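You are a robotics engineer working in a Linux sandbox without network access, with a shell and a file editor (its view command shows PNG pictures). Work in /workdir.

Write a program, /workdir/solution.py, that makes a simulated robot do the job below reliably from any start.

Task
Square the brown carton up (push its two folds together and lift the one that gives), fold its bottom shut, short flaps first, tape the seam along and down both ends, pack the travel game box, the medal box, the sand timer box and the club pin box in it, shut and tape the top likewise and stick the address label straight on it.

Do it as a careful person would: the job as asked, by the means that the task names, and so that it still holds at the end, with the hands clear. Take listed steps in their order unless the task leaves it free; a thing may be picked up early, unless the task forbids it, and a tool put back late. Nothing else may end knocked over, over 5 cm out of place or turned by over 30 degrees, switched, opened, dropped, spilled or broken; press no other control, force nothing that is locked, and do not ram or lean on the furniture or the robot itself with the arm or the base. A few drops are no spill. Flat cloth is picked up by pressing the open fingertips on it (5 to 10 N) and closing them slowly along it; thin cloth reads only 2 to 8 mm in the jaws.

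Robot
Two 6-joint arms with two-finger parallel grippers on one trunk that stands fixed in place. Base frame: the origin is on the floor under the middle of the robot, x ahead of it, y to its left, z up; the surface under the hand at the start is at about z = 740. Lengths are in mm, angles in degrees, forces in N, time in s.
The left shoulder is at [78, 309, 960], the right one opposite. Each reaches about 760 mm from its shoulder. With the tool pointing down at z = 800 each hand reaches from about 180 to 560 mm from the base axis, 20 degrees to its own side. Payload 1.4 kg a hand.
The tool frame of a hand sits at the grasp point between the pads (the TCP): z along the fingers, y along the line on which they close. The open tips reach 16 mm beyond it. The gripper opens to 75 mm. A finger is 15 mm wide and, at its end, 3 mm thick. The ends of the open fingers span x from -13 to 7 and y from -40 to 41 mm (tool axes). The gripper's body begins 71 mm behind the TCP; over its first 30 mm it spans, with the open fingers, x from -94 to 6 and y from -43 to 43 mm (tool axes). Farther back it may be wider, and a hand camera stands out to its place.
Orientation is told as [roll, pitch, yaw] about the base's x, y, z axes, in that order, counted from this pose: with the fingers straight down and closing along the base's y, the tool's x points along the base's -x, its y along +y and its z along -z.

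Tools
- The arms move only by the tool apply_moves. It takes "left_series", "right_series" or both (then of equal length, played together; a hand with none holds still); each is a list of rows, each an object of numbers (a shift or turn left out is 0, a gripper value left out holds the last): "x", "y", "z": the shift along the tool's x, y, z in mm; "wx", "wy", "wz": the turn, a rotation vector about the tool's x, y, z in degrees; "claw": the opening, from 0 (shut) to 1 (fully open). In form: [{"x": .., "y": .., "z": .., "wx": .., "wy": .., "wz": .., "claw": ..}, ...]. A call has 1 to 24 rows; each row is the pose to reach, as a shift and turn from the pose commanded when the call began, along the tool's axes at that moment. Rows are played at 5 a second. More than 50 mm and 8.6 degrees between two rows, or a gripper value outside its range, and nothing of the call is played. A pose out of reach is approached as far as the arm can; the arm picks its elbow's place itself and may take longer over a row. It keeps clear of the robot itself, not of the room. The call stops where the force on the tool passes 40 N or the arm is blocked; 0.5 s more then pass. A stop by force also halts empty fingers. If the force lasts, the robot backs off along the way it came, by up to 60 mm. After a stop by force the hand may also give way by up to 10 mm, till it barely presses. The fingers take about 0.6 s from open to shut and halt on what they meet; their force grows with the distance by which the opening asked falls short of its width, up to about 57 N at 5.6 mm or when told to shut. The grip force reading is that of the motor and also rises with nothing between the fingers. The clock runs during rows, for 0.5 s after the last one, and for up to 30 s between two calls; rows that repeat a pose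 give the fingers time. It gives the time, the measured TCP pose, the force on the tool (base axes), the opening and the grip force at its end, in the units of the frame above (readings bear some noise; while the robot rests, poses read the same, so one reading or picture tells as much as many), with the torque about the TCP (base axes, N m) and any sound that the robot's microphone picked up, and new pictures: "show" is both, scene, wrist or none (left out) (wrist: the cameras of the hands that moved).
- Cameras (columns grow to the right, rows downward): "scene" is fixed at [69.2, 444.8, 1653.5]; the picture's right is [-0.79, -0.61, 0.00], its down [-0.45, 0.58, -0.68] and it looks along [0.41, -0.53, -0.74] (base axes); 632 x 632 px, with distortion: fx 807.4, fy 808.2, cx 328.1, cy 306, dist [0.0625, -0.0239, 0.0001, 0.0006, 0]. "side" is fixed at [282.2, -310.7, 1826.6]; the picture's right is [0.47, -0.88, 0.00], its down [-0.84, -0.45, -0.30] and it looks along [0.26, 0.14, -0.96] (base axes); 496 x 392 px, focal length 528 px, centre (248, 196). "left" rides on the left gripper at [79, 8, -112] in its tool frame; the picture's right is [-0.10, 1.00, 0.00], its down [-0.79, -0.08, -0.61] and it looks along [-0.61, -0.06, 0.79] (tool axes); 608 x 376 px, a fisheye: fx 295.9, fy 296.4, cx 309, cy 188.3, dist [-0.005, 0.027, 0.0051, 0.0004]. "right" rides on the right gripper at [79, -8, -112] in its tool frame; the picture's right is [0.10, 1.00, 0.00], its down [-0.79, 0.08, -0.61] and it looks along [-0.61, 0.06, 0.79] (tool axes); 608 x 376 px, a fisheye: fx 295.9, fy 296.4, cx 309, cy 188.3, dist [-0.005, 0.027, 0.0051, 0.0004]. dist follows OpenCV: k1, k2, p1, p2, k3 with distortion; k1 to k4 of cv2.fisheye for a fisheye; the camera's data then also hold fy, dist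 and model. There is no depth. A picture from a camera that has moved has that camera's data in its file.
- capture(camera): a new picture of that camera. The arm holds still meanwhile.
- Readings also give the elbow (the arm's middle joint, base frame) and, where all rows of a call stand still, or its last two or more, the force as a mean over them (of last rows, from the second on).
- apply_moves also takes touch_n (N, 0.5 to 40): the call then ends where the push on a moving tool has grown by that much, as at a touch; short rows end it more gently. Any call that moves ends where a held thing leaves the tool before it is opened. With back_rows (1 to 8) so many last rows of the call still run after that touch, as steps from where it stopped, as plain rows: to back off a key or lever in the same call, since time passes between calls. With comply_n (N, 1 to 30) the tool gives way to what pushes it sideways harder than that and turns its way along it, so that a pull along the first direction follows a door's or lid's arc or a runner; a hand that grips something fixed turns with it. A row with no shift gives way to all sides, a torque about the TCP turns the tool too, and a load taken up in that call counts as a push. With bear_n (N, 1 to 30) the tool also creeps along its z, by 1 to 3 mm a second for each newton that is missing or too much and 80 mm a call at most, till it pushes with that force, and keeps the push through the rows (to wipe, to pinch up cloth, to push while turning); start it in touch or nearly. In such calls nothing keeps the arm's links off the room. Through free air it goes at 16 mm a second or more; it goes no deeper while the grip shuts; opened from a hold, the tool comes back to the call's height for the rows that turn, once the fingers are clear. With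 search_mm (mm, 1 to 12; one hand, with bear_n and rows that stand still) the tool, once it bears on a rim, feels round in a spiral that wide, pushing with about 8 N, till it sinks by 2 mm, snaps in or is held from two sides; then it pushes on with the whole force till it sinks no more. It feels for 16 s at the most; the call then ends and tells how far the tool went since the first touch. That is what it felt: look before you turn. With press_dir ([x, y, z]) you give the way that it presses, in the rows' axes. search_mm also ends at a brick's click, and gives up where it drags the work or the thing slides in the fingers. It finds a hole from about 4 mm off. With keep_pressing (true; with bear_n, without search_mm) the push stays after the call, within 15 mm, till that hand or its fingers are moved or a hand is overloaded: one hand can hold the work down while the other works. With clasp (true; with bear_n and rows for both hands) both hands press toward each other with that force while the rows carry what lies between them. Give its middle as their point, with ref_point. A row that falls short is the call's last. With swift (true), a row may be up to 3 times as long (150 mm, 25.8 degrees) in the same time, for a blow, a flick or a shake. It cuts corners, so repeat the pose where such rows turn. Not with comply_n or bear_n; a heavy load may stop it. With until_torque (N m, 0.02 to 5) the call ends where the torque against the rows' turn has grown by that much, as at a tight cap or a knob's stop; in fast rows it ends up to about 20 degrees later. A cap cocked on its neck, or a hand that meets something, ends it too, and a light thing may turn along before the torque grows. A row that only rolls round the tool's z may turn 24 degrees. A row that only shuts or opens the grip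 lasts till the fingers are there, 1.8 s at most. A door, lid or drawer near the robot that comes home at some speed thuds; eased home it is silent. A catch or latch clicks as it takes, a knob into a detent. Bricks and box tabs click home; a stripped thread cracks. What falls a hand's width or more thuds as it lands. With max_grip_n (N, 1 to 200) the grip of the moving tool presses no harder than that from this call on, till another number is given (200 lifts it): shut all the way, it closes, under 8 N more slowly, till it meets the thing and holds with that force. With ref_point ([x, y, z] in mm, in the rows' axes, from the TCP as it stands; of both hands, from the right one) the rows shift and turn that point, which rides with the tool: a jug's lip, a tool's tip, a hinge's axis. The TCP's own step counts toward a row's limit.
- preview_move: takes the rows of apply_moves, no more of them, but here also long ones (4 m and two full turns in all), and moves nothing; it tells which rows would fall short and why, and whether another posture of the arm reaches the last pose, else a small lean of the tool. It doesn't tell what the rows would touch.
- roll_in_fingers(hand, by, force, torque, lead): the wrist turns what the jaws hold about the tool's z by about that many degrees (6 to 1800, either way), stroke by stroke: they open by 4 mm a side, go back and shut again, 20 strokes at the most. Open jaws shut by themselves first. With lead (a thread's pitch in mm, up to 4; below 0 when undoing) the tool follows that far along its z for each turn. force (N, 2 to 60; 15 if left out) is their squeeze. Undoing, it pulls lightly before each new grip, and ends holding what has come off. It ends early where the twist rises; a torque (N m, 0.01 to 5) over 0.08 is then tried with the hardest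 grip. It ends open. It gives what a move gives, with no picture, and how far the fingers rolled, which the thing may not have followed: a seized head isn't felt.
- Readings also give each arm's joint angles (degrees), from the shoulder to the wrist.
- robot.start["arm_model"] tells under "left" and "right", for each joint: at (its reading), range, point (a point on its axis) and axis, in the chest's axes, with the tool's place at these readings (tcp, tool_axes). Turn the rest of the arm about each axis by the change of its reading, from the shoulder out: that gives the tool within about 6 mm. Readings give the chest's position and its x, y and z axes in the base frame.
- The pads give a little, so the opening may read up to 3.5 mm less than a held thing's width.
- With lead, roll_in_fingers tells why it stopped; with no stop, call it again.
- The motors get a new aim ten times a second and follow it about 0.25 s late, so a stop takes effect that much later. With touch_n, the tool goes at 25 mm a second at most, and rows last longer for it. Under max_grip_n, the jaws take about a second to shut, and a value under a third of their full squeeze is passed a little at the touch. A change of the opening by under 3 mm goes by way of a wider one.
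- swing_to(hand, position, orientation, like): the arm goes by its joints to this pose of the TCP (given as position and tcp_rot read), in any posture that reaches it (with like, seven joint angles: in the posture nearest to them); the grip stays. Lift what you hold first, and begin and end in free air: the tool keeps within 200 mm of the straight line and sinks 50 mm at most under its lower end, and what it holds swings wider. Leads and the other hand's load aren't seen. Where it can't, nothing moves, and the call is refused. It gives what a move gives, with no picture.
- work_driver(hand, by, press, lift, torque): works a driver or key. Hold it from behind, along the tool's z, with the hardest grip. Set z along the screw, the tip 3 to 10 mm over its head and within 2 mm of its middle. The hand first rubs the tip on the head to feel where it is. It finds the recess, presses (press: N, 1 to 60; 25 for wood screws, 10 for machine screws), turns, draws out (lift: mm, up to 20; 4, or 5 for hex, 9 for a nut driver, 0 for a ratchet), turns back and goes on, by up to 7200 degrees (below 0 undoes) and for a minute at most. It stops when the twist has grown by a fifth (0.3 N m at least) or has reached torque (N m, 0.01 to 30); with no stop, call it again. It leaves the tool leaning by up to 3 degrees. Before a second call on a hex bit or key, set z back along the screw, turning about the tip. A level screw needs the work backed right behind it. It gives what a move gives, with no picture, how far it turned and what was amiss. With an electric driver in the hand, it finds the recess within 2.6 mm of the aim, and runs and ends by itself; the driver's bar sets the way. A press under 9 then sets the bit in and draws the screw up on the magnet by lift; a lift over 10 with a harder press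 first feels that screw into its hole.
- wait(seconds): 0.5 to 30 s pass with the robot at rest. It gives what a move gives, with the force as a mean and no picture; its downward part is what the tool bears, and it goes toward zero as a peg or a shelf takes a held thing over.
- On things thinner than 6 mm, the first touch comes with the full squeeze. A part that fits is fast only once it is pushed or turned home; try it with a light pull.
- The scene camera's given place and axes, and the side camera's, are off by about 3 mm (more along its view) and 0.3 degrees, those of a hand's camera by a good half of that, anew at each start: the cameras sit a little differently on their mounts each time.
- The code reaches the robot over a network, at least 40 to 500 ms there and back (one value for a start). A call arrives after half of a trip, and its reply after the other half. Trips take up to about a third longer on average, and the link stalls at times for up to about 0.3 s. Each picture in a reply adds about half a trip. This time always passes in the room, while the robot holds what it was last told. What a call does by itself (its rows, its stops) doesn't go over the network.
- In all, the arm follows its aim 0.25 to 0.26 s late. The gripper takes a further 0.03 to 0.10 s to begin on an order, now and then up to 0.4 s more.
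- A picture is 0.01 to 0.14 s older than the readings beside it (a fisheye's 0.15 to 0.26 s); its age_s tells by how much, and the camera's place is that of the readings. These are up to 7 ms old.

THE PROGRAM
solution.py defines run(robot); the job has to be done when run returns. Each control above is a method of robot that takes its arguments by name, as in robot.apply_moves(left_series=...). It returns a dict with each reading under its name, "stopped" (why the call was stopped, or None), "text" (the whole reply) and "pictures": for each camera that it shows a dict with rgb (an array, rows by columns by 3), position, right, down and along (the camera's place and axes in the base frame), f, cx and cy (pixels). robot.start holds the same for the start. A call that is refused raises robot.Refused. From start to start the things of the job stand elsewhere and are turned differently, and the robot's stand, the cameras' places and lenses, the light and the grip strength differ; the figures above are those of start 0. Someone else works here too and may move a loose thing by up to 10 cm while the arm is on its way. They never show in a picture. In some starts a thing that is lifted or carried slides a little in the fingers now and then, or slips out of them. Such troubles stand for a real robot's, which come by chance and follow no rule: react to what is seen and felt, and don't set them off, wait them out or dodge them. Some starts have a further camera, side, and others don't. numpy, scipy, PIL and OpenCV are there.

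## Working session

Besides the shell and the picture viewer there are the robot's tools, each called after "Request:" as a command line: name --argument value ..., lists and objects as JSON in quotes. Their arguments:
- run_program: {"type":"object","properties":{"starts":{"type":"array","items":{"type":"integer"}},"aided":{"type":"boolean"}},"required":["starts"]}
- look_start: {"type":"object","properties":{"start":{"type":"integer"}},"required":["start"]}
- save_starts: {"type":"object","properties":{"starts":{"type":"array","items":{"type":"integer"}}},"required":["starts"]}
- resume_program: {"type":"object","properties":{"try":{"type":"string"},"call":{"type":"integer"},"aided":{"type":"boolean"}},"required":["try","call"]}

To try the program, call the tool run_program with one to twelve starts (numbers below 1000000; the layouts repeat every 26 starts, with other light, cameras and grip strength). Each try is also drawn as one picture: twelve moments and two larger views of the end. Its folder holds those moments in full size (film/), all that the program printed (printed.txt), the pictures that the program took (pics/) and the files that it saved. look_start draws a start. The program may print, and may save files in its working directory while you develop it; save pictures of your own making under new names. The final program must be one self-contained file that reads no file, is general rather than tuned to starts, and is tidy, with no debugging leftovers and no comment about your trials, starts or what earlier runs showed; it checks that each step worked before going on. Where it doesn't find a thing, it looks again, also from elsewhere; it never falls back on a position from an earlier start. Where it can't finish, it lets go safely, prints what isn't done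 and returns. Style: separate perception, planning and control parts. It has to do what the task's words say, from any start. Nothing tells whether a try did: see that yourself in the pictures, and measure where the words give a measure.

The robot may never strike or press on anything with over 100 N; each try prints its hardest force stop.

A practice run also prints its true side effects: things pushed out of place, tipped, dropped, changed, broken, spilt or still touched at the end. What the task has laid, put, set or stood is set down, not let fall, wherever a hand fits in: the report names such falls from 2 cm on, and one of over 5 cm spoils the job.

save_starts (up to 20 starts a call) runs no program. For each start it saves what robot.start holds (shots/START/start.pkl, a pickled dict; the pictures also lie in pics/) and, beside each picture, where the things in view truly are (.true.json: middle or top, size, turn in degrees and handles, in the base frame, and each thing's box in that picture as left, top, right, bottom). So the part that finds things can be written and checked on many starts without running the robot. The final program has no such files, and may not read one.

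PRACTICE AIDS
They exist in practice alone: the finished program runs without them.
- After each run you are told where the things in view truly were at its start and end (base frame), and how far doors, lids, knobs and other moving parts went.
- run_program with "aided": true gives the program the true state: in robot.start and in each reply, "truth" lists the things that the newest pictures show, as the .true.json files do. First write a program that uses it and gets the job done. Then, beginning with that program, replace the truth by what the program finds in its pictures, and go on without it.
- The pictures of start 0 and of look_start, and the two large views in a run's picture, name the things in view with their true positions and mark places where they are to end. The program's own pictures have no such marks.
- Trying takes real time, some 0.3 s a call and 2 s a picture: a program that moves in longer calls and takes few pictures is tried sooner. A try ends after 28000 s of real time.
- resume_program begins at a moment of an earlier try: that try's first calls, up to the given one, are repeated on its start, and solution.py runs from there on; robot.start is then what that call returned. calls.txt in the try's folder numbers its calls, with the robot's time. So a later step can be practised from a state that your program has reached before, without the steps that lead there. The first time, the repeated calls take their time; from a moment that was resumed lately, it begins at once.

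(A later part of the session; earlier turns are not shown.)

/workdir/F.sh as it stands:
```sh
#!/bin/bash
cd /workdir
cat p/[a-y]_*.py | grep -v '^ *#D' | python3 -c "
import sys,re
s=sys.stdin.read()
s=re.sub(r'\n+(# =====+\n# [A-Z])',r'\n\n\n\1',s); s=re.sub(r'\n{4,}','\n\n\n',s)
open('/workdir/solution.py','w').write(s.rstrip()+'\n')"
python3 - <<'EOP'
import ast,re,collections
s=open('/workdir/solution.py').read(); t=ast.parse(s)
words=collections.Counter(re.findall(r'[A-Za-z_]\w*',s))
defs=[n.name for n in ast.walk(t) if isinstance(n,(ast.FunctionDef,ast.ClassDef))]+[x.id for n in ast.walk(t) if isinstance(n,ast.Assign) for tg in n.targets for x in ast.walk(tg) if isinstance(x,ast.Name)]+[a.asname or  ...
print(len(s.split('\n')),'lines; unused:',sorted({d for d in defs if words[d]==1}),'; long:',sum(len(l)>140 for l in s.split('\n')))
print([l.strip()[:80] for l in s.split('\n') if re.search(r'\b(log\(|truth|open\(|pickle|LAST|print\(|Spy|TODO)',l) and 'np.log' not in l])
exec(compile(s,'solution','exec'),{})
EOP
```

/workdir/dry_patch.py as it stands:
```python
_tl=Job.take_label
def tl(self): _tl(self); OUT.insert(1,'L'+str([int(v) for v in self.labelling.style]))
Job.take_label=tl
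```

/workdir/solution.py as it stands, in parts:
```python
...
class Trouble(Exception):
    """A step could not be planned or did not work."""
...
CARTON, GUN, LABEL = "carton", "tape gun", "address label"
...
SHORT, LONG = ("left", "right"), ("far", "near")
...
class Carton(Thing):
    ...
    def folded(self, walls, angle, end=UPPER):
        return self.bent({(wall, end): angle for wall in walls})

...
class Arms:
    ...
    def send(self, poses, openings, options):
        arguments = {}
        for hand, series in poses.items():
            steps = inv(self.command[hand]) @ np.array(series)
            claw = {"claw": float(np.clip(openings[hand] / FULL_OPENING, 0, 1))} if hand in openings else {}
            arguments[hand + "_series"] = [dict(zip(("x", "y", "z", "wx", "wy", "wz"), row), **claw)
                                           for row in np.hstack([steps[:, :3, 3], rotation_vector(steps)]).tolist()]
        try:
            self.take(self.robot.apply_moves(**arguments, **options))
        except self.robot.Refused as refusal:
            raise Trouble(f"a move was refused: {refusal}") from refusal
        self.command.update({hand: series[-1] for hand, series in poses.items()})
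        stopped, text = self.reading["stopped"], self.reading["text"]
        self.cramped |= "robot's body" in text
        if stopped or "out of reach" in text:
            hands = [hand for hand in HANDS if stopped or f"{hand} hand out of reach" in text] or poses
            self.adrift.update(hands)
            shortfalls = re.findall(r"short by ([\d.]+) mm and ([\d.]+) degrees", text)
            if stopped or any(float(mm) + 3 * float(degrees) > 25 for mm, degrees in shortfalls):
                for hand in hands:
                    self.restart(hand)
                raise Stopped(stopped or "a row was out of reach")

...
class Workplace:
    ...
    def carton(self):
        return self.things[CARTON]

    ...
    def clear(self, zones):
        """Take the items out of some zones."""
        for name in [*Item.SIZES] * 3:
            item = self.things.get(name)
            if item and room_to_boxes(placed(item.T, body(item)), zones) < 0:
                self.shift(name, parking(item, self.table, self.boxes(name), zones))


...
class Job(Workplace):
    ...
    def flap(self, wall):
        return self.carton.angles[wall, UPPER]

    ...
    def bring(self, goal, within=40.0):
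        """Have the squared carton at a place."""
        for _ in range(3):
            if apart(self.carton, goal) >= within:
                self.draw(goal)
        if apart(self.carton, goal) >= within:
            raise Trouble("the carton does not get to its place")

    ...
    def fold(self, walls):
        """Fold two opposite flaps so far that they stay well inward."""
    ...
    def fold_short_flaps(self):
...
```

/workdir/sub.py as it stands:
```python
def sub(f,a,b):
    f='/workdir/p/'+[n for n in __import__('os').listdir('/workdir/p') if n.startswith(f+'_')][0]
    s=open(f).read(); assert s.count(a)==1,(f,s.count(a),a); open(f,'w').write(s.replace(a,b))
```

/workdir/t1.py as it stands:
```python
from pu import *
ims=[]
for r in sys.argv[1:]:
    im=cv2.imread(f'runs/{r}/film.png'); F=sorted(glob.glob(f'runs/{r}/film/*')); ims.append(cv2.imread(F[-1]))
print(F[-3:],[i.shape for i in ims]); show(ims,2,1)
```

```bash
cd /workdir && cp solution.py solution_069.py && cp -r p p_069 && awk '$2>1290 && $2<1560' runs/069_start226/calls.txt | cut -c1-150 | awk '{printf "%s %s %s | ", $1,$2,substr($0,index($0,$4))}' | sed 's/apply_moves/m/g; s/capture/c/g' | cut -c1-3000; echo; ls runs/069_start226/pics/*.png | xargs -n1 basename | sort -n | tail -95 | tr '\n' ' '; grep -n "def fold_long" -B62 -A32 p/y_*.py | cut -d- -f2-; grep -n "def attempt" -A36 p/*.py | cut -d- -f3-; grep -n "def back_off" -A32 p/x_*.py | cut -d- -f2-
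```

```text
748 1290.9 m | 749 1292.2 m | 750 1293.6 m | 751 1294.7 m | 752 1295.9 m | 753 1298.0 m | 754 1299.1 m | 755 1300.6 m | 756 1301.8 m | 757 1303.1 m | 758 1304.3 m | 759 1305.5 m | 760 1309.3 wait | 761 1310.5 m | 762 1312.8 m | 763 1316.4 m | 764 1317.6 m | 765 1321.7 m | 766 1322.8 m | 767 1325.4 m | 768 1325.7 c | 769 1326.2 c | 770 1326.6 c | 771 1333.0 m | 772 1335.0 m | 773 1335.2 c | 774 1335.7 c | 775 1336.1 c | 776 1338.8 m | 777 1340.0 m | 778 1341.2 m | 779 1342.2 m | 780 1343.1 m | 781 1344.1 m | 782 1345.3 m | 783 1346.3 m | 784 1347.2 m | 785 1348.3 m | 786 1349.3 m | 787 1350.3 m | 788 1351.2 m | 789 1352.2 m | 790 1353.2 m | 791 1354.5 m | 792 1355.4 m | 793 1356.4 m | 794 1357.9 m | 795 1359.1 m | 796 1360.7 m | 797 1362.4 m | 798 1366.8 m | 799 1368.0 m | 800 1370.4 m | 801 1371.6 m | 802 1371.9 c | 803 1372.3 c | 804 1372.8 c | 805 1373.3 c | 806 1380.3 m | 807 1382.8 m | 808 1383.1 c | 809 1383.5 c | 810 1383.9 c | 811 1386.6 m | 812 1387.8 m | 813 1389.0 m | 814 1390.0 m | 815 1391.0 m | 816 1392.0 m | 817 1393.0 m | 818 1394.2 m | 819 1395.2 m | 820 1396.2 m | 821 1397.2 m | 822 1398.2 m | 823 1399.2 m | 824 1400.3 m | 825 1401.2 m | 826 1402.2 m | 827 1403.2 m | 828 1404.2 m | 829 1405.2 m | 830 1406.2 m | 831 1407.7 m | 832 1408.9 m | 833 1410.5 m | 834 1412.1 m | 835 1417.2 m | 836 1418.4 m | 837 1420.7 m | 838 1421.8 m | 839 1422.1 c | 840 1422.6 c | 841 1423.0 c | 842 1423.5 c | 843 1427.9 m | 844 1432.3 m | 845 1432.7 c | 846 1433.1 c | 847 1433.5 c | 848 1435.2 m | 849 1436.6 m | 850 1440.0 m | 851 1441.9 m | 852 1442.9 m | 853 1444.4 m | 854 1446.0 m | 855 1446.2 c | 856 1446.7 c | 857 1447.1 c | 858 1452.9 m | 859 1458.1 m | 860 1458.4 c | 861 1458.8 c | 862 1459.2 c | 863 1462.0 m | 864 1463.5 m | 865 1464.6 m | 866 1465.7 m |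 867 1466.6 m | 868 1467.6 m | 869 1468.6 m | 870 1469.6 m | 871 1470.6 m | 872 1471.8 m | 873 1472.8 m | 874 1473.9 m | 875 1474.9 m | 876 1475.9 m | 877 1476.8 m | 878 1477.9 m | 879 1478.9 m | 880 1480.4 m | 881 1481.4 m | 882 1482.4 m | 883 1483.9 m | 884 1485.2 m | 885 1486.7 m | 886 1488.3 m | 887 1493.6 m | 888 1494.8 m | 889 1497.1 m | 890 1498.3 m | 891 1498.6 c | 892 1499.1 c | 893 1499.5 c | 894 1500.0 c | 895 1504.5 m | 896 1508.9 m | 897 1509.2 c | 898 1509.8 c | 899 1510.2 c | 900 1511.8 m | 901 1513.3 m | 902 1516.8 m | 903 1518.5 m | 904 1519.5 m | 905 1520.9 m | 906 1522.5 m | 907 1522.8 c | 908 1523.2 c | 909 1523.6 c | 910 1529.2 m | 911 1534.4 m | 912 1534.7 c | 913 1535.1 c | 914 1535.6 c | 915 1538.3 m | 916 1539.5 m | 917 1540.7 m | 918 1541.7 m | 919 1542.7 m | 920 1543.7 m | 921 1544.6 m | 922 1545.6 m | 923 1546.6 m | 924 1547.6 m | 925 1548.6 m | 926 1549.9 m | 927 1551.0 m | 928 1551.9 m | 929 1552.9 m | 930 1554.0 m | 931 1555.0 m | 932 1556.0 m | 933 1557.0 m | 934 1558.0 m | 935 1559.0 m | 

840_right.png 843_scene.png 844_left.png 845_right.png 874_scene.png 875_side.png 876_left.png 877_right.png 880_scene.png 881_left.png 882_right.png 890_scene.png 891_left.png 892_right.png 895_scene.png 896_left.png 897_right.png 926_scene.png 927_side.png 928_left.png 929_right.png 932_scene.png 933_left.png 934_right.png 942_scene.png 943_left.png 944_right.png 947_scene.png 948_left.png 949_right.png 995_scene.png 996_side.png 997_left.png 998_right.png 1001_scene.png 1002_left.png 1003_right.png 1013_scene.png 1014_left.png 1015_right.png 1018_scene.png 1019_left.png 1020_right.png 1045_scene.png 1046_side.png 1047_left.png 1048_right.png 1051_scene.png 1052_left.png 1053_right.png 1061_scene.png 1062_left.png 1063_right.png 1066_scene.png 1067_left.png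 1068_right.png 1111_scene.png 1112_side.png 1113_left.png 1114_right.png 1117_scene.png 1118_left.png 1119_right.png 1129_scene.png 1130_left.png 1131_right.png 1134_scene.png 1135_left.png 1136_right.png 1181_scene.png 1182_left.png 1183_right.png 1189_scene.png 1190_side.png 1191_left.png 1192_right.png 1195_scene.png 1196_left.png 1197_right.png 1218_scene.png 1219_side.png 1220_left.png 1221_right.png 1224_scene.png 1225_left.png 1226_right.png 1234_scene.png 1235_left.png 1236_right.png 1239_scene.png 1240_left.png 1241_right.png 1286_scene.png 1287_left.png 1288_right.png p/y_steps.py:490:    def attempt(self, step):
        """Do a step, starting afresh from what is seen each time that it fails."""
        self.leeway = 0.0
        for _ in range(8):
            self.arms.cramped = False
            try:
                return step()
            except SETBACKS as trouble:
                print(f"    starting afresh: {trouble}")
                #D log("TROUBLE", " > ".join(f"{f.name}:{f.lineno}" for f in traceback.extract_tb(sys.exc_info()[2])[1:]), sys.exc_info()[1]); Spy.troubles += 1; assert Spy.troubles <= RETRY
                self.leeway = self.leeway + 15 if self.arms.cramped else 0.0
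                with contextlib.suppress(*SETBACKS):
                    self.recover()
        return step()

    def let_go(self):
        """Put down what is held and take the hands clear, as far as that can be done."""
        with contextlib.suppress(*SETBACKS):
            self.back_off()
        for hand, action in itertools.product(HANDS, (self.put_back, self.withdraw)):
            with contextlib.suppress(*SETBACKS):
                if hand in self.held or action == self.withdraw:
                    action(hand)

    def steps(self):
        def shut(end):
            return [(f"fold the short flaps of the {end}", self.fold_short_flaps),
                    (f"fold the long flaps of the {end}", lambda: self.fold(LONG)), (f"tape the {end}", self.tape),
                    ("put the tape gun down", self.put_gun_down)]

        return [("find the things", self.survey), ("square the carton up", self.square),
                ("stand it bottom up", lambda: self.turn(1)), *shut("bottom"), ("turn it over", lambda: self.turn(3)),
                *[(f"pack the {name}", lambda name=name: self.pack(name)) for name in Item.SIZES], *shut("top"),
                ("put the tape gun back", self.return_gun), ("take the label", self.take_label),
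                ("lay the label on the lid", self.lay_label), ("press the label on", self.press_label),
                ("take the hands clear", self.finish)]

122:    def back_off(self):
        """Stop pressing, and draw each hand back the way that leaves it the most room."""
        arms = self.arms
        arms.let_up()
        for hand in HANDS:
            if hand not in self.held and 2 < arms.opening(hand) < 40:
                with contextlib.suppress(Stopped):
                    arms.grip(hand, 44)
            T = arms.tool(hand)
            ways = unit(np.array([mix(-T[:3, 2], Z, share) for share in vec(0, 30, 60, 90)]))
            goals = shifted(T, 35 * ways)
            q = joint_angles(hand, goals)
            goals, q = goals[joint_margin(q) > 1], q[joint_margin(q) > 1]
            if len(q):
                room = room_of(hand, q, arms.shape(hand), self.boxes(), arms.balls(OTHER[hand]))
                with contextlib.suppress(Stopped):
                    arms.move({hand: Aim(goals[room.argmax()])}, step=12, rest=1)

    def place_hands(self, aims, openings):
        """Take hands to their aims, each when the other is out of its way."""
        def blocked(hand):
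            arm = whole_arm(hand, joint_angles(hand, aims[hand].T), self.arms.shape(hand, openings[hand]))
            crossed = SIDE[hand] * (self.arms.tool(OTHER[hand]) - aims[hand].T)[1, 3] > 60
            return crossed or room_to_balls(arm, self.arms.balls(OTHER[hand])) < (15 if len(aims) > 1 else 50)

        def make_way(hand):
            if not self.arms.aim[OTHER[hand]].force.any():
                self.withdraw(OTHER[hand])

        order = sorted(aims, key=blocked)
        if blocked(order[0]):
            make_way(order[0])
        try:
```

View /workdir/runs/069_start226/film.png

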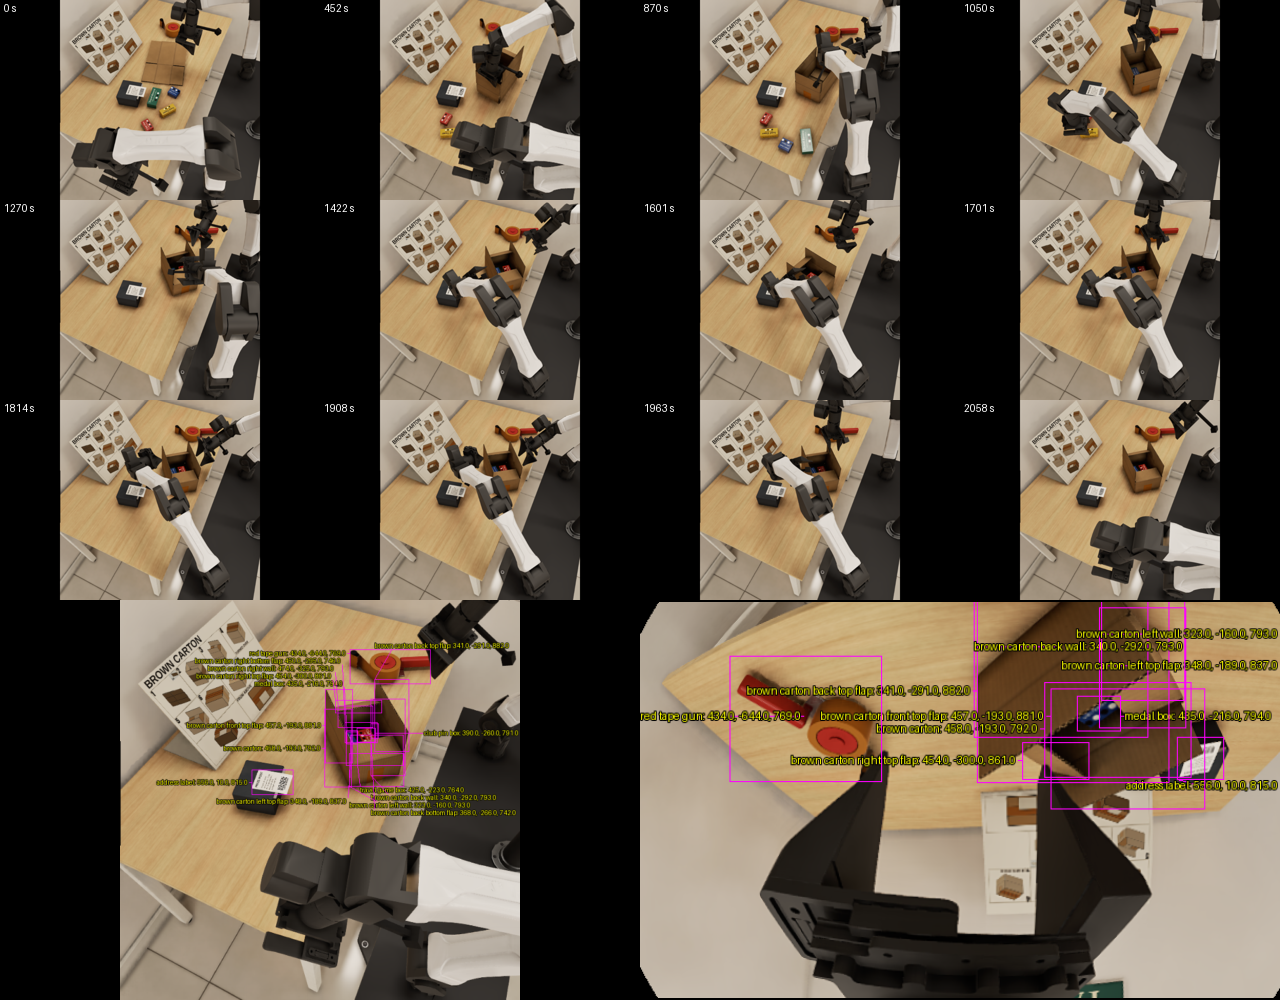

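View /workdir/runs/069_start212/film.png

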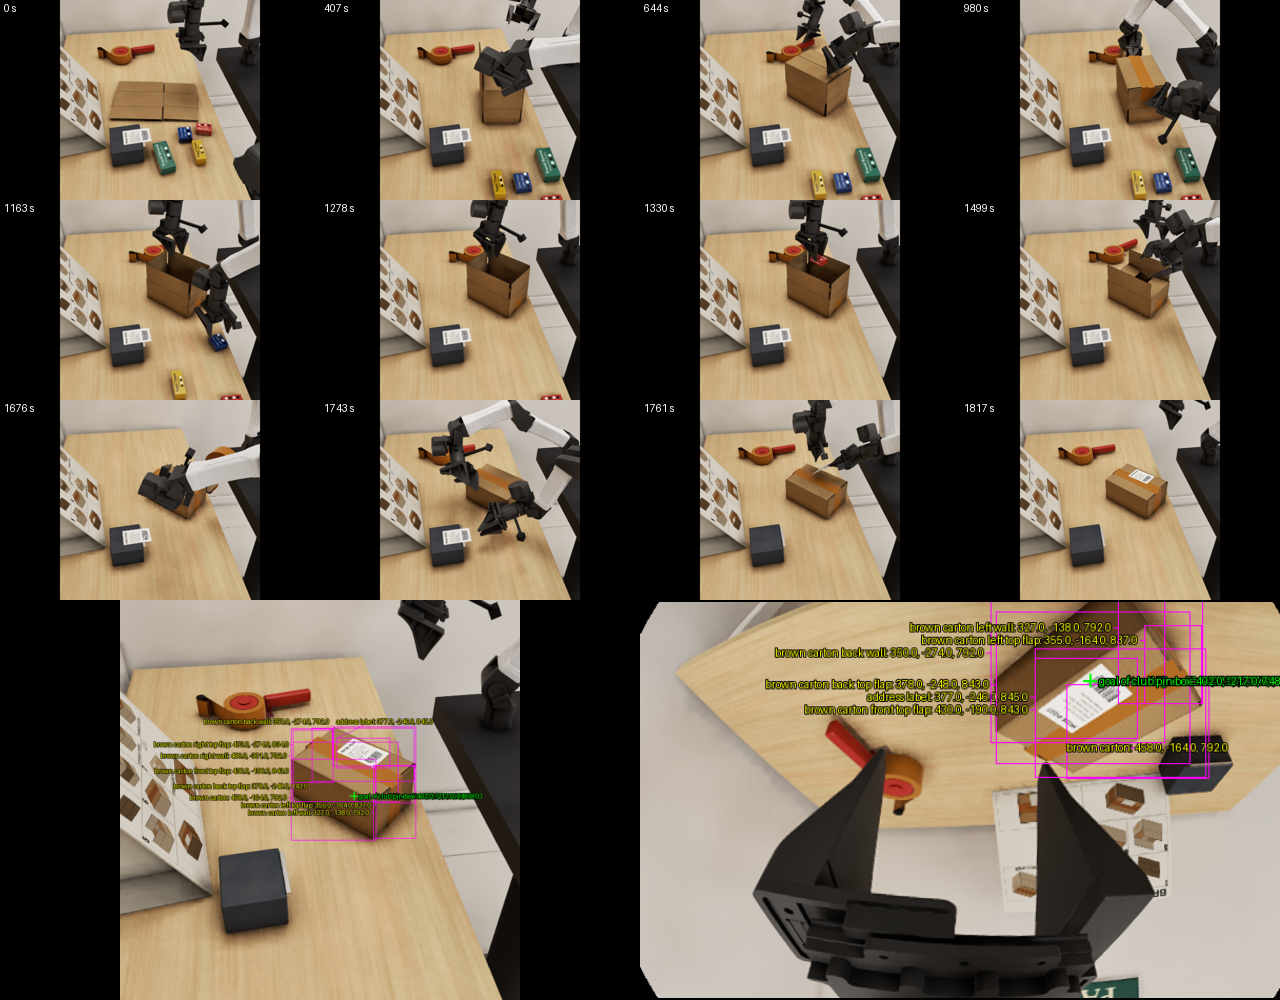

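```bash
cd /workdir && grep -n "def fold\b\|def fold(\|def fold_short_flaps\|def recover\|def crease" p/*.py; awk '/def fold_short_flaps|def fold\(/{f=1} f{print} /def tape/{if(f)exit}' p/y_*.py | head -110; grep -n "def recover" -A22 p/*.py | cut -d- -f3-; grep -n "^class Folding" -A48 p/*.py | cut -d- -f3-
python3 - <<'E'
import cv2,numpy as np,glob,os
d='runs/069_start226/pics/'
fs=sorted(glob.glob(d+'*.png'),key=lambda p:int(os.path.basename(p).split('_')[0]))
i=[k for k,p in enumerate(fs) if p.endswith('840_right.png')][0]
fs=[p for p in fs[i-14:i+8] if 'side' not in p and 'scene' not in p][-12:]
ims=[]
for p in fs:
    im=cv2.resize(cv2.imread(p),(486,300)); cv2.putText(im,os.path.basename(p),(5,20),0,0.7,(0,255,255),2); ims.append(im)
cv2.imwrite('view/b.jpg',np.vstack([np.hstack(ims[i:i+3]) for i in range(0,12,3)]))
E
```

```text
p/y_steps.py:188:    def fold(self, walls):
p/y_steps.py:231:    def crease(self, wall):
p/y_steps.py:249:    def fold_short_flaps(self):
p/y_steps.py:475:    def recover(self):
    def fold(self, walls):
        """Fold two opposite flaps so far that they stay well inward."""
        if min(map(self.flap, walls)) > 35:
            return
        floppy = walls == SHORT and not self.seams
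        self.bring(self.spot if floppy else self.place, 40 if floppy else 25)
        for _ in range(3):
            if floppy and abs(self.carton.angles["skew"] - 90) > 5.5:
                self.true_up()
        arms, plan = self.arms, Folding(self.carton, walls, self.boxes(CARTON), floppy)
        pushers = [hand for hand in (OTHER[plan.fork], plan.fork) if self.flap(plan.wall[hand]) <= 35]
        self.approach(CARTON, plan.aims(pushers[0], self.carton, 0, back=25), plan.opening, flaps(walls))
        for pusher in pushers:
            self.push_flap(plan, pusher, floppy)
        arms.move({hand: arms.aim[hand].off(-15 * self.carton.flap_point(wall, 0, 0)[2] + 25 * Z) for hand, wall in plan.wall.items()}, 15)
        self.watch(lid_point(self.carton, 0, 0))
        self.observe(CARTON, flaps(walls))
        if min(map(self.flap, walls)) <= 35:
            raise Trouble("a flap does not stay folded")

    def push_flap(self, plan, pusher, floppy):
        arms, carton, wall = self.arms, self.carton, plan.wall[pusher]
        start = self.flap(wall)
        arms.bias.update(dict.fromkeys(HANDS, 0 * Z))
        arms.servo(plan.aims(pusher, carton, min(start, 0), back=18), step=15)
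        arms.servo(plan.aims(pusher, carton, start, back=4))
        arms.servo(plan.aims(pusher, carton, start + 3, 0.5))
        angle = start + 8
        for _ in range(18):
            if floppy:
                carton = carton.sheared((carton.angles["skew"] + 90) / 2)
            misses = arms.servo(plan.aims(pusher, carton, angle, min(1, 0.5 + (angle - start) / 30)))
            #D log("   fold", round(angle), *[(misses[h], arms.push(h)) for h in HANDS])
            if angle >= plan.last:
                break
            if misses[pusher] @ carton.flap_point(wall, angle, 0)[2] < 6:
                angle = min(plan.last, angle + (7 if angle < 20 else 11))
        arms.wait(5)
        #D log("      ", truth_of(CARTON))
        back = [plan.aims(pusher, carton, a) for a in np.arange(angle, 19, -10)] + [plan.aims(pusher, carton, 0, back=18)]
        arms.move({hand: [both[hand] for both in back] for hand in HANDS}, step=15, rest=1)
        self.things[CARTON] = carton.folded([wall], 0.58 * angle)

    def crease(self, wall):
        """Pinch a short flap to its wall, so that it stays level."""
        arms, plan = self.arms, Creasing(self.carton, wall, self.boxes(CARTON))
        hand = plan.hand
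        self.approach(CARTON, {hand: plan.aim(self.carton, plan.ABOVE, plan.WIDE, 8)}, {hand: plan.WIDE})
        carton = self.carton
        arms.settle({hand: plan.aim(carton, plan.ABOVE - 10, plan.WIDE, 8)})
        for height, force in ((25, 3), (0, 5), (-20, 5), (-plan.DEPTH, 4)):
            arms.servo({hand: plan.aim(carton, height, plan.WIDE, 8 if height >= 0 else 4, force)}, 10, 0.5)
            #D log("   crease", height, arms.miss(hand), arms.push(hand))
        for opening, force in ((50, 3), (36, 2), (24, 1), (plan.NARROW, 0)):
            arms.move({hand: plan.aim(carton, -plan.DEPTH, opening, 3.5, force)}, rest=1, openings={hand: opening}, max_grip_n=25)
        #D log("   pinch", arms.miss(hand), arms.push(hand), arms.opening(hand)); log("      ", truth_of(CARTON))
        arms.wait(3)
        arms.move({hand: plan.aim(carton, -plan.DEPTH, 40, 6)}, rest=1, openings={hand: 40}, max_grip_n=200)
        arms.move({hand: plan.aim(carton, plan.ABOVE, 40, 8)}, step=15)
        self.things[CARTON] = carton.folded([wall], 92)

    def fold_short_flaps(self):
        self.fold(SHORT)
        for wall in SHORT:
            if self.flap(wall) < 84:
                self.crease(wall)
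        self.watch(lid_point(self.carton, 0, 0))
        self.observe(CARTON, flaps(SHORT))
        if min(map(self.flap, SHORT)) < 80:
            raise Trouble("a short flap does not stay down")

    def right_gun(self):
        """If the gun has fallen on an edge or on its back, lay it down as it should lie."""
        for _ in range(4):
            if self.things[GUN].upright:
                return
            self.carry(GUN, righting(self.things[GUN], self.table, self.boxes(GUN)), spare=FULL_OPENING)
            self.search(GUN)
        raise Trouble("the tape gun does not lie down")

    def ready_gun(self):
        """Have the gun lie so that the right hand can take it for taping."""
        self.right_gun()
        gun = self.things[GUN]
        q = joint_angles("right", shifted(gun.T @ TAPING_GRASP, np.outer((0, 50), Z)))
        if joint_margin(q).min() < 6 or room_of("right", q, working_shape("right", 50), self.boxes(GUN)).min() < 5:
            self.shift(GUN, turning_gun(gun, self.table, self.boxes(GUN), [work_zone(self.place)]))

    def tape(self):
p/y_steps.py:475:    def recover(self):
        """After a trouble: back off, put down what is held, and look at things anew."""
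        for hand in list(self.held):
            with contextlib.suppress(Trouble):
                self.check_held(hand)
        self.back_off()
        for hand in [hand for hand, held in self.held.items() if held.name != LABEL]:
            with contextlib.suppress(Trouble):
                self.put_back(hand)
        if self.things:
            open_on_top = not self.carton.lying and self.seams <= self.carton.rolls // 2
            self.search(CARTON, {**({} if self.seams else {"skew": ANY_SKEW}), **(flaps(WALLS) if open_on_top else {})})
            for name in self.lost & set(self.things):
                self.search(name)

    def attempt(self, step):
        """Do a step, starting afresh from what is seen each time that it fails."""
        self.leeway = 0.0
        for _ in range(8):
            self.arms.cramped = False
            try:
                return step()
            except SETBACKS as trouble:
p/e_strokes.py:266:class Folding:
    """One hand folds a flap while the other backs the carton from the opposite side.

    One of them, the fork, uses both open fingertips so that the carton cannot swing round. It folds last.
    While nothing else keeps the carton square, only the grip of the pads does.
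    """

    RADIUS = 61.0

    def __init__(self, carton, walls, boxes, floppy=False):
        self.wall = dict(zip(HANDS, walls))
        self.fork, self.torque, self.last = ("left", 290.0, 100) if walls == SHORT else ("right", 430.0, 90)
        self.opening = {self.fork: FULL_OPENING, OTHER[self.fork]: 0.0}
        self.backing_height = {self.fork: 25.0 if carton.angles[self.wall[self.fork], UPPER] < 12 else -12.0, OTHER[self.fork]: -12.0}
        self.style, self.cost, arm = {}, 0.0, ()
        for hand in (self.fork, OTHER[self.fork]):
            def stages(style, *moments):
                return [(self.aim(hand, carton, angle, radius, back=back, style=style),
                         boxes + carton.folded([self.wall[hand]], angle).boxes()) for angle, radius, back in moments]

            inward = carton.flap_point(self.wall[hand], 0, 0)[2]
            tilt, flip = grid(range(30, 76, 5), (-1, 1))
            R = axes(mix(-Z, inward, tilt), y=np.multiply.outer(flip, np.cross(Z, inward)))
            R = R if hand == self.fork else ORIENTATIONS[slant(ORIENTATIONS, inward) < 95]
            cost = np.abs(slant(R, inward) - 42) / 3 + np.abs(slant(R, -Z) - 48) / 3
            ending = stages((R, 0 * R[:, 0]), (self.last, None, 0), (75, None, 0))
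            last = R[choose(hand, ending, cost, self.opening[hand], arm[:1]).index]
            turns = rotation_vector(last.T @ R)
            cost = np.abs(slant(R, inward) - (22 if floppy else 40)) / 2 + norm(turns) / 4
            cost += 60 * (floppy & (slant(R, inward) > PAD_SLANT - 3))
            moments = (0, None, 0), (0, None, 25), (30, None, 0), (55, None, 0), (0, self.backing_height[hand], 0)
            choice = choose(hand, stages((last, turns), *moments), cost, self.opening[hand], arm)
            self.style[hand], arm = (last, turns[choice.index]), [choice.arm[4]] * 4 + [choice.arm[3]]
            self.cost += choice.cost / 2

    def aim(self, hand, carton, angle, radius=None, force=0.0, back=0.0, style=None):
        last, turn = style or self.style[hand]
        R = last @ Rotation.from_rotvec(turn * np.interp(angle, (25, 80), (1, 0)), degrees=True).as_matrix()
        p, _, way = carton.flap_point(self.wall[hand], angle, radius or self.RADIUS)
        return touch(p - back * way, R, way, force)

    def clasp(self, carton, force=0.0, back=0.0):
        return {hand: self.aim(hand, carton, 0, self.backing_height[hand], force, back) for hand in HANDS}

    def aims(self, pusher, carton, angle, share=0.0, back=0.0):
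        force, backer = share * self.torque / self.RADIUS, OTHER[pusher]
        return {pusher: self.aim(pusher, carton, angle, force=force, back=back),
                backer: self.aim(backer, carton, 0, self.backing_height[backer], 0.9 * force * max(0, cos(angle)), back)}
```

View /workdir/view/b.jpg

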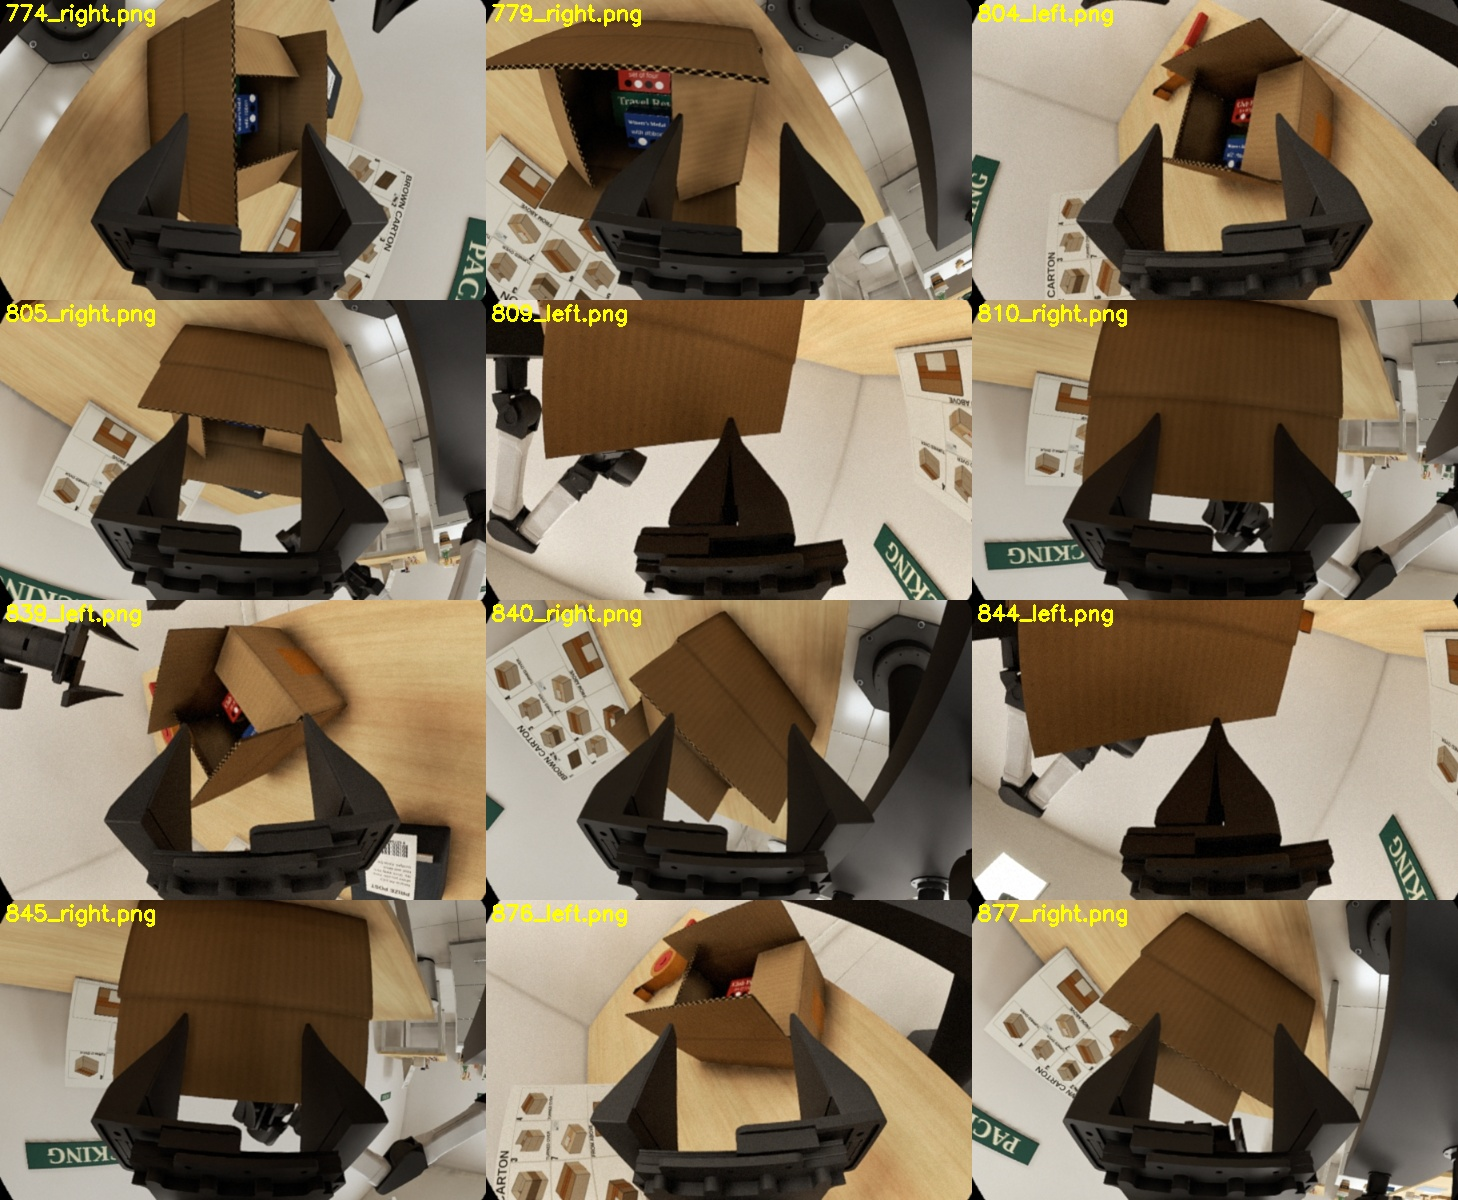

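```bash
cd /workdir && sed -n 5,14p p/y_*.py && python3 - <<'E'
from sub import sub
sub('y','''        self.labelling = None
''','''        self.labelling = None
        self.creased = set()                                    # the short flaps on top that have been pinched down
''')
sub('y','''        self.things[CARTON] = carton.folded([wall], 92)
''','''        self.things[CARTON] = carton.folded([wall], 92)
        self.creased.add(wall)
''')
sub('y','''            if self.flap(wall) < 84:
''','''            if wall not in self.creased or self.flap(wall) < 84:
''')
sub('y','''            raise Trouble("a short flap does not stay down")
''','''            raise Trouble("a short flap does not stay down")

    def fold_long_flaps(self):
        """If the long flaps have been pushed and still stand up, a short one is in their way: crease those anew first."""
        if not self.creased and max(map(self.flap, LONG)) < 15:
            self.bring(self.place, 25)
            self.fold_short_flaps()
        self.creased.clear()
        self.fold(LONG)
''')
sub('y','''lambda: self.fold(LONG))''','''self.fold_long_flaps)''')
E
cat >> dry_patch.py <<'E'
_cr=Job.crease
def cr(self,wall): _cr(self,wall); OUT.append('c'+wall[0])
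Job.crease=cr
if os.environ.get('BLOCK'):
    _fo=Job.fold; _n=[0]
    def fo(self,walls):
        if walls==LONG:
            _n[0]+=1
            if _n[0]%2: raise Trouble('blocked')
        _fo(self,walls)
    Job.fold=fo
    _fl=Job.fold_long_flaps
    def fl(self):
        try: _fl(self)
        except Trouble: OUT.append('X'); _fl(self)
    Job.fold_long_flaps=fl
E
export OMP_NUM_THREADS=1; (BLOCK=1 PERT=3 timeout 60 python3 dry.py "[18]" > d0.txt 2>&1 & PERT=3 timeout 60 python3 dry.py "[5]" > d1.txt 2>&1; wait); cat d0.txt d1.txt | sed 's/  */ /g' | cut -c1-330; ./F.sh; diff solution_069.py solution.py
```

```text
class Job(Workplace):
    def __init__(self, robot):
        super().__init__(robot)
        self.place = self.spot = None                        # where the carton is worked on, and where it is turned
        self.seams, self.pushes = 0, 0
        self.labelling = None

    def flap(self, wall):
18 (405,-220, -50)(405,-175, -90) L[-30, 20, 35, 1] trR meL saL clL S(537,-314, -75)(437,-274, -82) cl cr X cl cr taR taR S(405,-220, -50)(405,-175, -90) trL trR meL meR saL saR clL clR cl cr X cl cr taR taR | 674 calls 223 pics 1341s cpu 24
 5 (405,-220, -50)(405,-175, -95) L[0, 20, 35, -1] meL S(536,-195, -78)(516,-175, -82) cl cr taR taR S(405,-220, -50)(405,-175, -95) trL trR meL meR saL saR clL clR cl cr taR taR | 574 calls 194 pics 1164s cpu 17
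3036 lines; unused: [] ; long: 3
['# Colours by u = log(red / green), v = log(blue / green) and the brightest chann', 'print(f"    starting afresh: {trouble}")', 'print(f"{job.arms.reading[\'time\']:4.0f} s: {name}")', 'print(f"Could not {name}: {trouble}. Not done: {\'; \'.join(left for left, _ in st', 'print("The carton is packed, taped and labelled.")']
2515a2516
>         self.creased = set()                                    # the short flaps on top that have been pinched down
2739a2741
>         self.creased.add(wall)
2744c2746
<             if self.flap(wall) < 84:
---
>             if wall not in self.creased or self.flap(wall) < 84:
2750a2753,2760
>     def fold_long_flaps(self):
>         """If the long flaps have been pushed and still stand up, a short one is in their way: crease those anew first."""
>         if not self.creased and max(map(self.flap, LONG)) < 15:
>             self.bring(self.place, 25)
>             self.fold_short_flaps()
>         self.creased.clear()
>         self.fold(LONG)
> 
3003c3013
<                     (f"fold the long flaps of the {end}", lambda: self.fold(LONG)), (f"tape the {end}", self.tape),
---
>                     (f"fold the long flaps of the {end}", self.fold_long_flaps), (f"tape the {end}", self.tape),
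```

Request:
run_program --starts '[252,213]' --aided false

```text
start 252: the program ran to its end; ended at 1514 s after 1004 calls; force stops 0; side effects: none; picture: runs/070_start252/film.png
truly, at the start (base frame, mm): brown carton middle [509.0, -246.0, 742.0], turned -73.0 degrees; travel game box middle [467.0, -25.0, 757.0], turned -80.0 degrees; brown carton inside top [467.0, -259.0, 818.0], turned -73.0 degrees; medal box middle [383.0, -106.0, 753.0], turned -8.0 degrees; sand timer box middle [366.0, 21.0, 757.0], turned 56.0 degrees; club pin box middle [426.0, 141.0, 752.0], turned -32.0 degrees; address label middle [556.0, 9.0, 815.0], turned -77.0 degrees; brown carton left bottom flap middle [418.0, -237.0, 748.0], turned to 0.0 degrees (shut 90.0, open 0.0); brown carton front bottom flap middle [424.0, -272.0, 742.0], turned to 0.0 degrees (shut 90.0, open 0.0); brown carton left wall middle [499.0, -213.0, 748.0], turned to 2.0 degrees (shut 90.0, open 0.0); brown carton back bottom flap middle [468.0, -416.0, 751.0], turned to 0.0 degrees (shut 90.0, open 0.0); brown carton left top flap middle [580.0, -188.0, 748.0], turned to 0.0 degrees (shut 90.0, open 0.0); brown carton front top flap middle [594.0, -221.0, 742.0], turned to 0.0 degrees (shut 90.0, open 0.0); brown carton right bottom flap middle [482.0, -448.0, 744.0], turned to -0.0 degrees (shut 90.0, open 0.0); brown carton back wall middle [553.0, -390.0, 751.0], turned to 178.0 degrees (shut 90.0, open 0.0); brown carton back top flap middle [638.0, -364.0, 751.0], turned to 0.0 degrees (shut 90.0, open 0.0)
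truly, at the end (base frame, mm): brown carton middle [462.0, -178.0, 792.0], turned -48.0 degrees; travel game box middle [445.0, -230.0, 763.0], turned 133.0 degrees; brown carton inside top [405.0, -229.0, 748.0], turned -48.0 degrees; medal box middle [446.0, -211.0, 793.0], turned 135.0 degrees; sand timer box middle [388.0, -258.0, 763.0], turned -49.0 degrees; club pin box middle [398.0, -253.0, 792.0], turned 135.0 degrees; address label middle [373.0, -257.0, 846.0], turned -138.0 degrees; brown carton back top flap middle [379.0, -258.0, 843.0], turned to 90.0 degrees (shut 90.0, open 0.0); brown carton back wall middle [351.0, -284.0, 792.0], turned to 91.5 degrees (shut 90.0, open 0.0); brown carton left top flap middle [357.0, -175.0, 835.0], turned to 96.3 degrees (shut 90.0, open 0.0); brown carton right top flap middle [455.0, -286.0, 839.0], turned to 89.9 degrees (shut 90.0, open 0.0); brown carton front top flap middle [434.0, -204.0, 843.0], turned to 90.2 degrees (shut 90.0, open 0.0); brown carton left wall middle [331.0, -148.0, 792.0], turned to 88.5 degrees (shut 90.0, open 0.0); brown carton back bottom flap middle [379.0, -258.0, 742.0], turned to 90.0 degrees (shut 90.0, open 0.0); brown carton right wall middle [481.0, -314.0, 792.0], turned to 88.5 degrees (shut 90.0, open 0.0); brown carton left bottom flap middle [358.0, -176.0, 745.0], turned to 89.7 degrees (shut 90.0, open 0.0)
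truly, parts that move: brown carton left bottom flap turns from 90 (shut) to 0 (open) degrees: 0 at the start, 0 to 164.7 on the way, 89.7 at the end; brown carton front bottom flap turns from 90 (shut) to 0 (open) degrees: 0 at the start, -0.4 to 90.5 on the way, 90 at the end; brown carton left wall turns from 90 (shut) to 0 (open) degrees: 2 at the start, 2 to 135 on the way, 88.5 at the end; brown carton back bottom flap turns from 90 (shut) to 0 (open) degrees: 0 at the start, -0.8 to 90.5 on the way, 90 at the end; brown carton left top flap turns from 90 (shut) to 0 (open) degrees: 0 at the start, 0 to 162.7 on the way, 96.3 at the end; brown carton front top flap turns from 90 (shut) to 0 (open) degrees: 0 at the start, -0.2 to 90.3 on the way, 90.2 at the end; brown carton right bottom flap turns from 90 (shut) to 0 (open) degrees: -0 at the start, -0 to 164 on the way, 89.7 at the end; brown carton back wall turns from 90 (shut) to 0 (open) degrees: 178 at the start, 45 to 178 on the way, 91.5 at the end
   0 s: find the things
  48 s: square the carton up
 280 s: stand it bottom up
 308 s: fold the short flaps of the bottom
 447 s: fold the long flaps of the bottom
 550 s: tape the bottom
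    starting afresh: the tape gun has moved
    starting afresh: the tape gun has moved
 731 s: put the tape gun down
 748 s: turn it over
 827 s: pack the travel game box
 892 s: pack the medal box
 951 s: pack the sand timer box
1013 s: pack the club pin box
1075 s: fold the short flaps of the top
1213 s: fold the long flaps of the top
1276 s: tape the top
1392 s: put the tape gun down
1410 s: put the tape gun back
1436 s: take the label
1458 s: lay the label on the lid
1474 s: press the label on
1505 s: take the hands clear
The carton is packed, taped and labelled.

start 213: the program ran to its end; ended at 1817 s after 978 calls; force stops 0; side effects: none; picture: runs/070_start213/film.png
truly, at the start (base frame, mm): brown carton middle [509.0, -113.0, 742.0], turned -78.0 degrees; travel game box middle [551.0, 203.0, 757.0], turned 91.0 degrees; brown carton inside top [465.0, -123.0, 818.0], turned -78.0 degrees; medal box middle [464.0, 95.0, 753.0], turned -61.0 degrees; sand timer box middle [533.0, 319.0, 757.0], turned 4.0 degrees; club pin box middle [369.0, 214.0, 752.0], turned -44.0 degrees; address label middle [647.0, 187.0, 815.0], turned -82.0 degrees; brown carton left bottom flap middle [418.0, -97.0, 748.0], turned to 0.0 degrees (shut 90.0, open 0.0); brown carton front bottom flap middle [422.0, -132.0, 742.0], turned to 0.0 degrees (shut 90.0, open 0.0); brown carton left wall middle [501.0, -79.0, 748.0], turned to 2.0 degrees (shut 90.0, open 0.0); brown carton back bottom flap middle [453.0, -279.0, 751.0], turned to 0.0 degrees (shut 90.0, open 0.0); brown carton right bottom flap middle [464.0, -312.0, 744.0], turned to -0.0 degrees (shut 90.0, open 0.0); brown carton left top flap middle [584.0, -61.0, 748.0], turned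 to 0.0 degrees (shut 90.0, open 0.0); brown carton back wall middle [540.0, -260.0, 751.0], turned to 178.0 degrees (shut 90.0, open 0.0); brown carton front top flap middle [595.0, -95.0, 742.0], turned to 0.0 degrees (shut 90.0, open 0.0); brown carton right wall middle [547.0, -295.0, 744.0], turned to 2.0 degrees (shut 90.0, open 0.0)
truly, at the end (base frame, mm): brown carton middle [461.0, -159.0, 792.0], turned -47.0 degrees; address label middle [382.0, -243.0, 845.0], turned -137.0 degrees; brown carton back top flap middle [381.0, -242.0, 843.0], turned to 90.1 degrees (shut 90.0, open 0.0); brown carton back wall middle [353.0, -268.0, 792.0], turned to 92.5 degrees (shut 90.0, open 0.0); brown carton left top flap middle [358.0, -159.0, 837.0], turned to 92.6 degrees (shut 90.0, open 0.0); brown carton right top flap middle [457.0, -269.0, 835.0], turned to 96.0 degrees (shut 90.0, open 0.0); brown carton front top flap middle [433.0, -185.0, 843.0], turned to 90.3 degrees (shut 90.0, open 0.0); brown carton left wall middle [331.0, -132.0, 792.0], turned to 87.5 degrees (shut 90.0, open 0.0); brown carton right wall middle [483.0, -296.0, 792.0], turned to 87.5 degrees (shut 90.0, open 0.0)
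truly, parts that move: brown carton left bottom flap turns from 90 (shut) to 0 (open) degrees: 0 at the start, 0 to 163 on the way, 89.7 at the end; brown carton front bottom flap turns from 90 (shut) to 0 (open) degrees: 0 at the start, -1 to 90.5 on the way, 90 at the end; brown carton left wall turns from 90 (shut) to 0 (open) degrees: 2 at the start, 2 to 131.3 on the way, 87.5 at the end; brown carton back bottom flap turns from 90 (shut) to 0 (open) degrees: 0 at the start, -0.2 to 90.5 on the way, 90 at the end; brown carton right bottom flap turns from 90 (shut) to 0 (open) degrees: -0 at the start, -0 to 161.6 on the way, 89.7 at the end; brown carton left top flap turns from 90 (shut) to 0 (open) degrees: 0 at the start, 0 to 162.4 on the way, 92.6 at the end; brown carton back wall turns from 90 (shut) to 0 (open) degrees: 178 at the start, 48.7 to 178 on the way, 92.5 at the end; brown carton front top flap turns from 90 (shut) to 0 (open) degrees: 0 at the start, -0.3 to 90.4 on the way, 90.3 at the end
   0 s: find the things
  59 s: square the carton up
 212 s: stand it bottom up
 245 s: fold the short flaps of the bottom
 421 s: fold the long flaps of the bottom
 539 s: tape the bottom
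    starting afresh: the tape gun has moved
 756 s: put the tape gun down
 781 s: turn it over
 876 s: pack the travel game box
1001 s: pack the medal box
1086 s: pack the sand timer box
1166 s: pack the club pin box
1247 s: fold the short flaps of the top
1422 s: fold the long flaps of the top
1497 s: tape the top
1638 s: put the tape gun down
1658 s: put the tape gun back
    starting afresh: the tape gun has moved
1713 s: take the label
1750 s: lay the label on the lid
1770 s: press the label on
1805 s: take the hands clear
The carton is packed, taped and labelled.
```

```bash
cd /workdir && cmp solution.py runs/070_start213/solution.py && echo same && timeout 20 python3 t1.py 070_start252 070_start213 069_start218 069_start236 >/dev/null
```

```text
same
```

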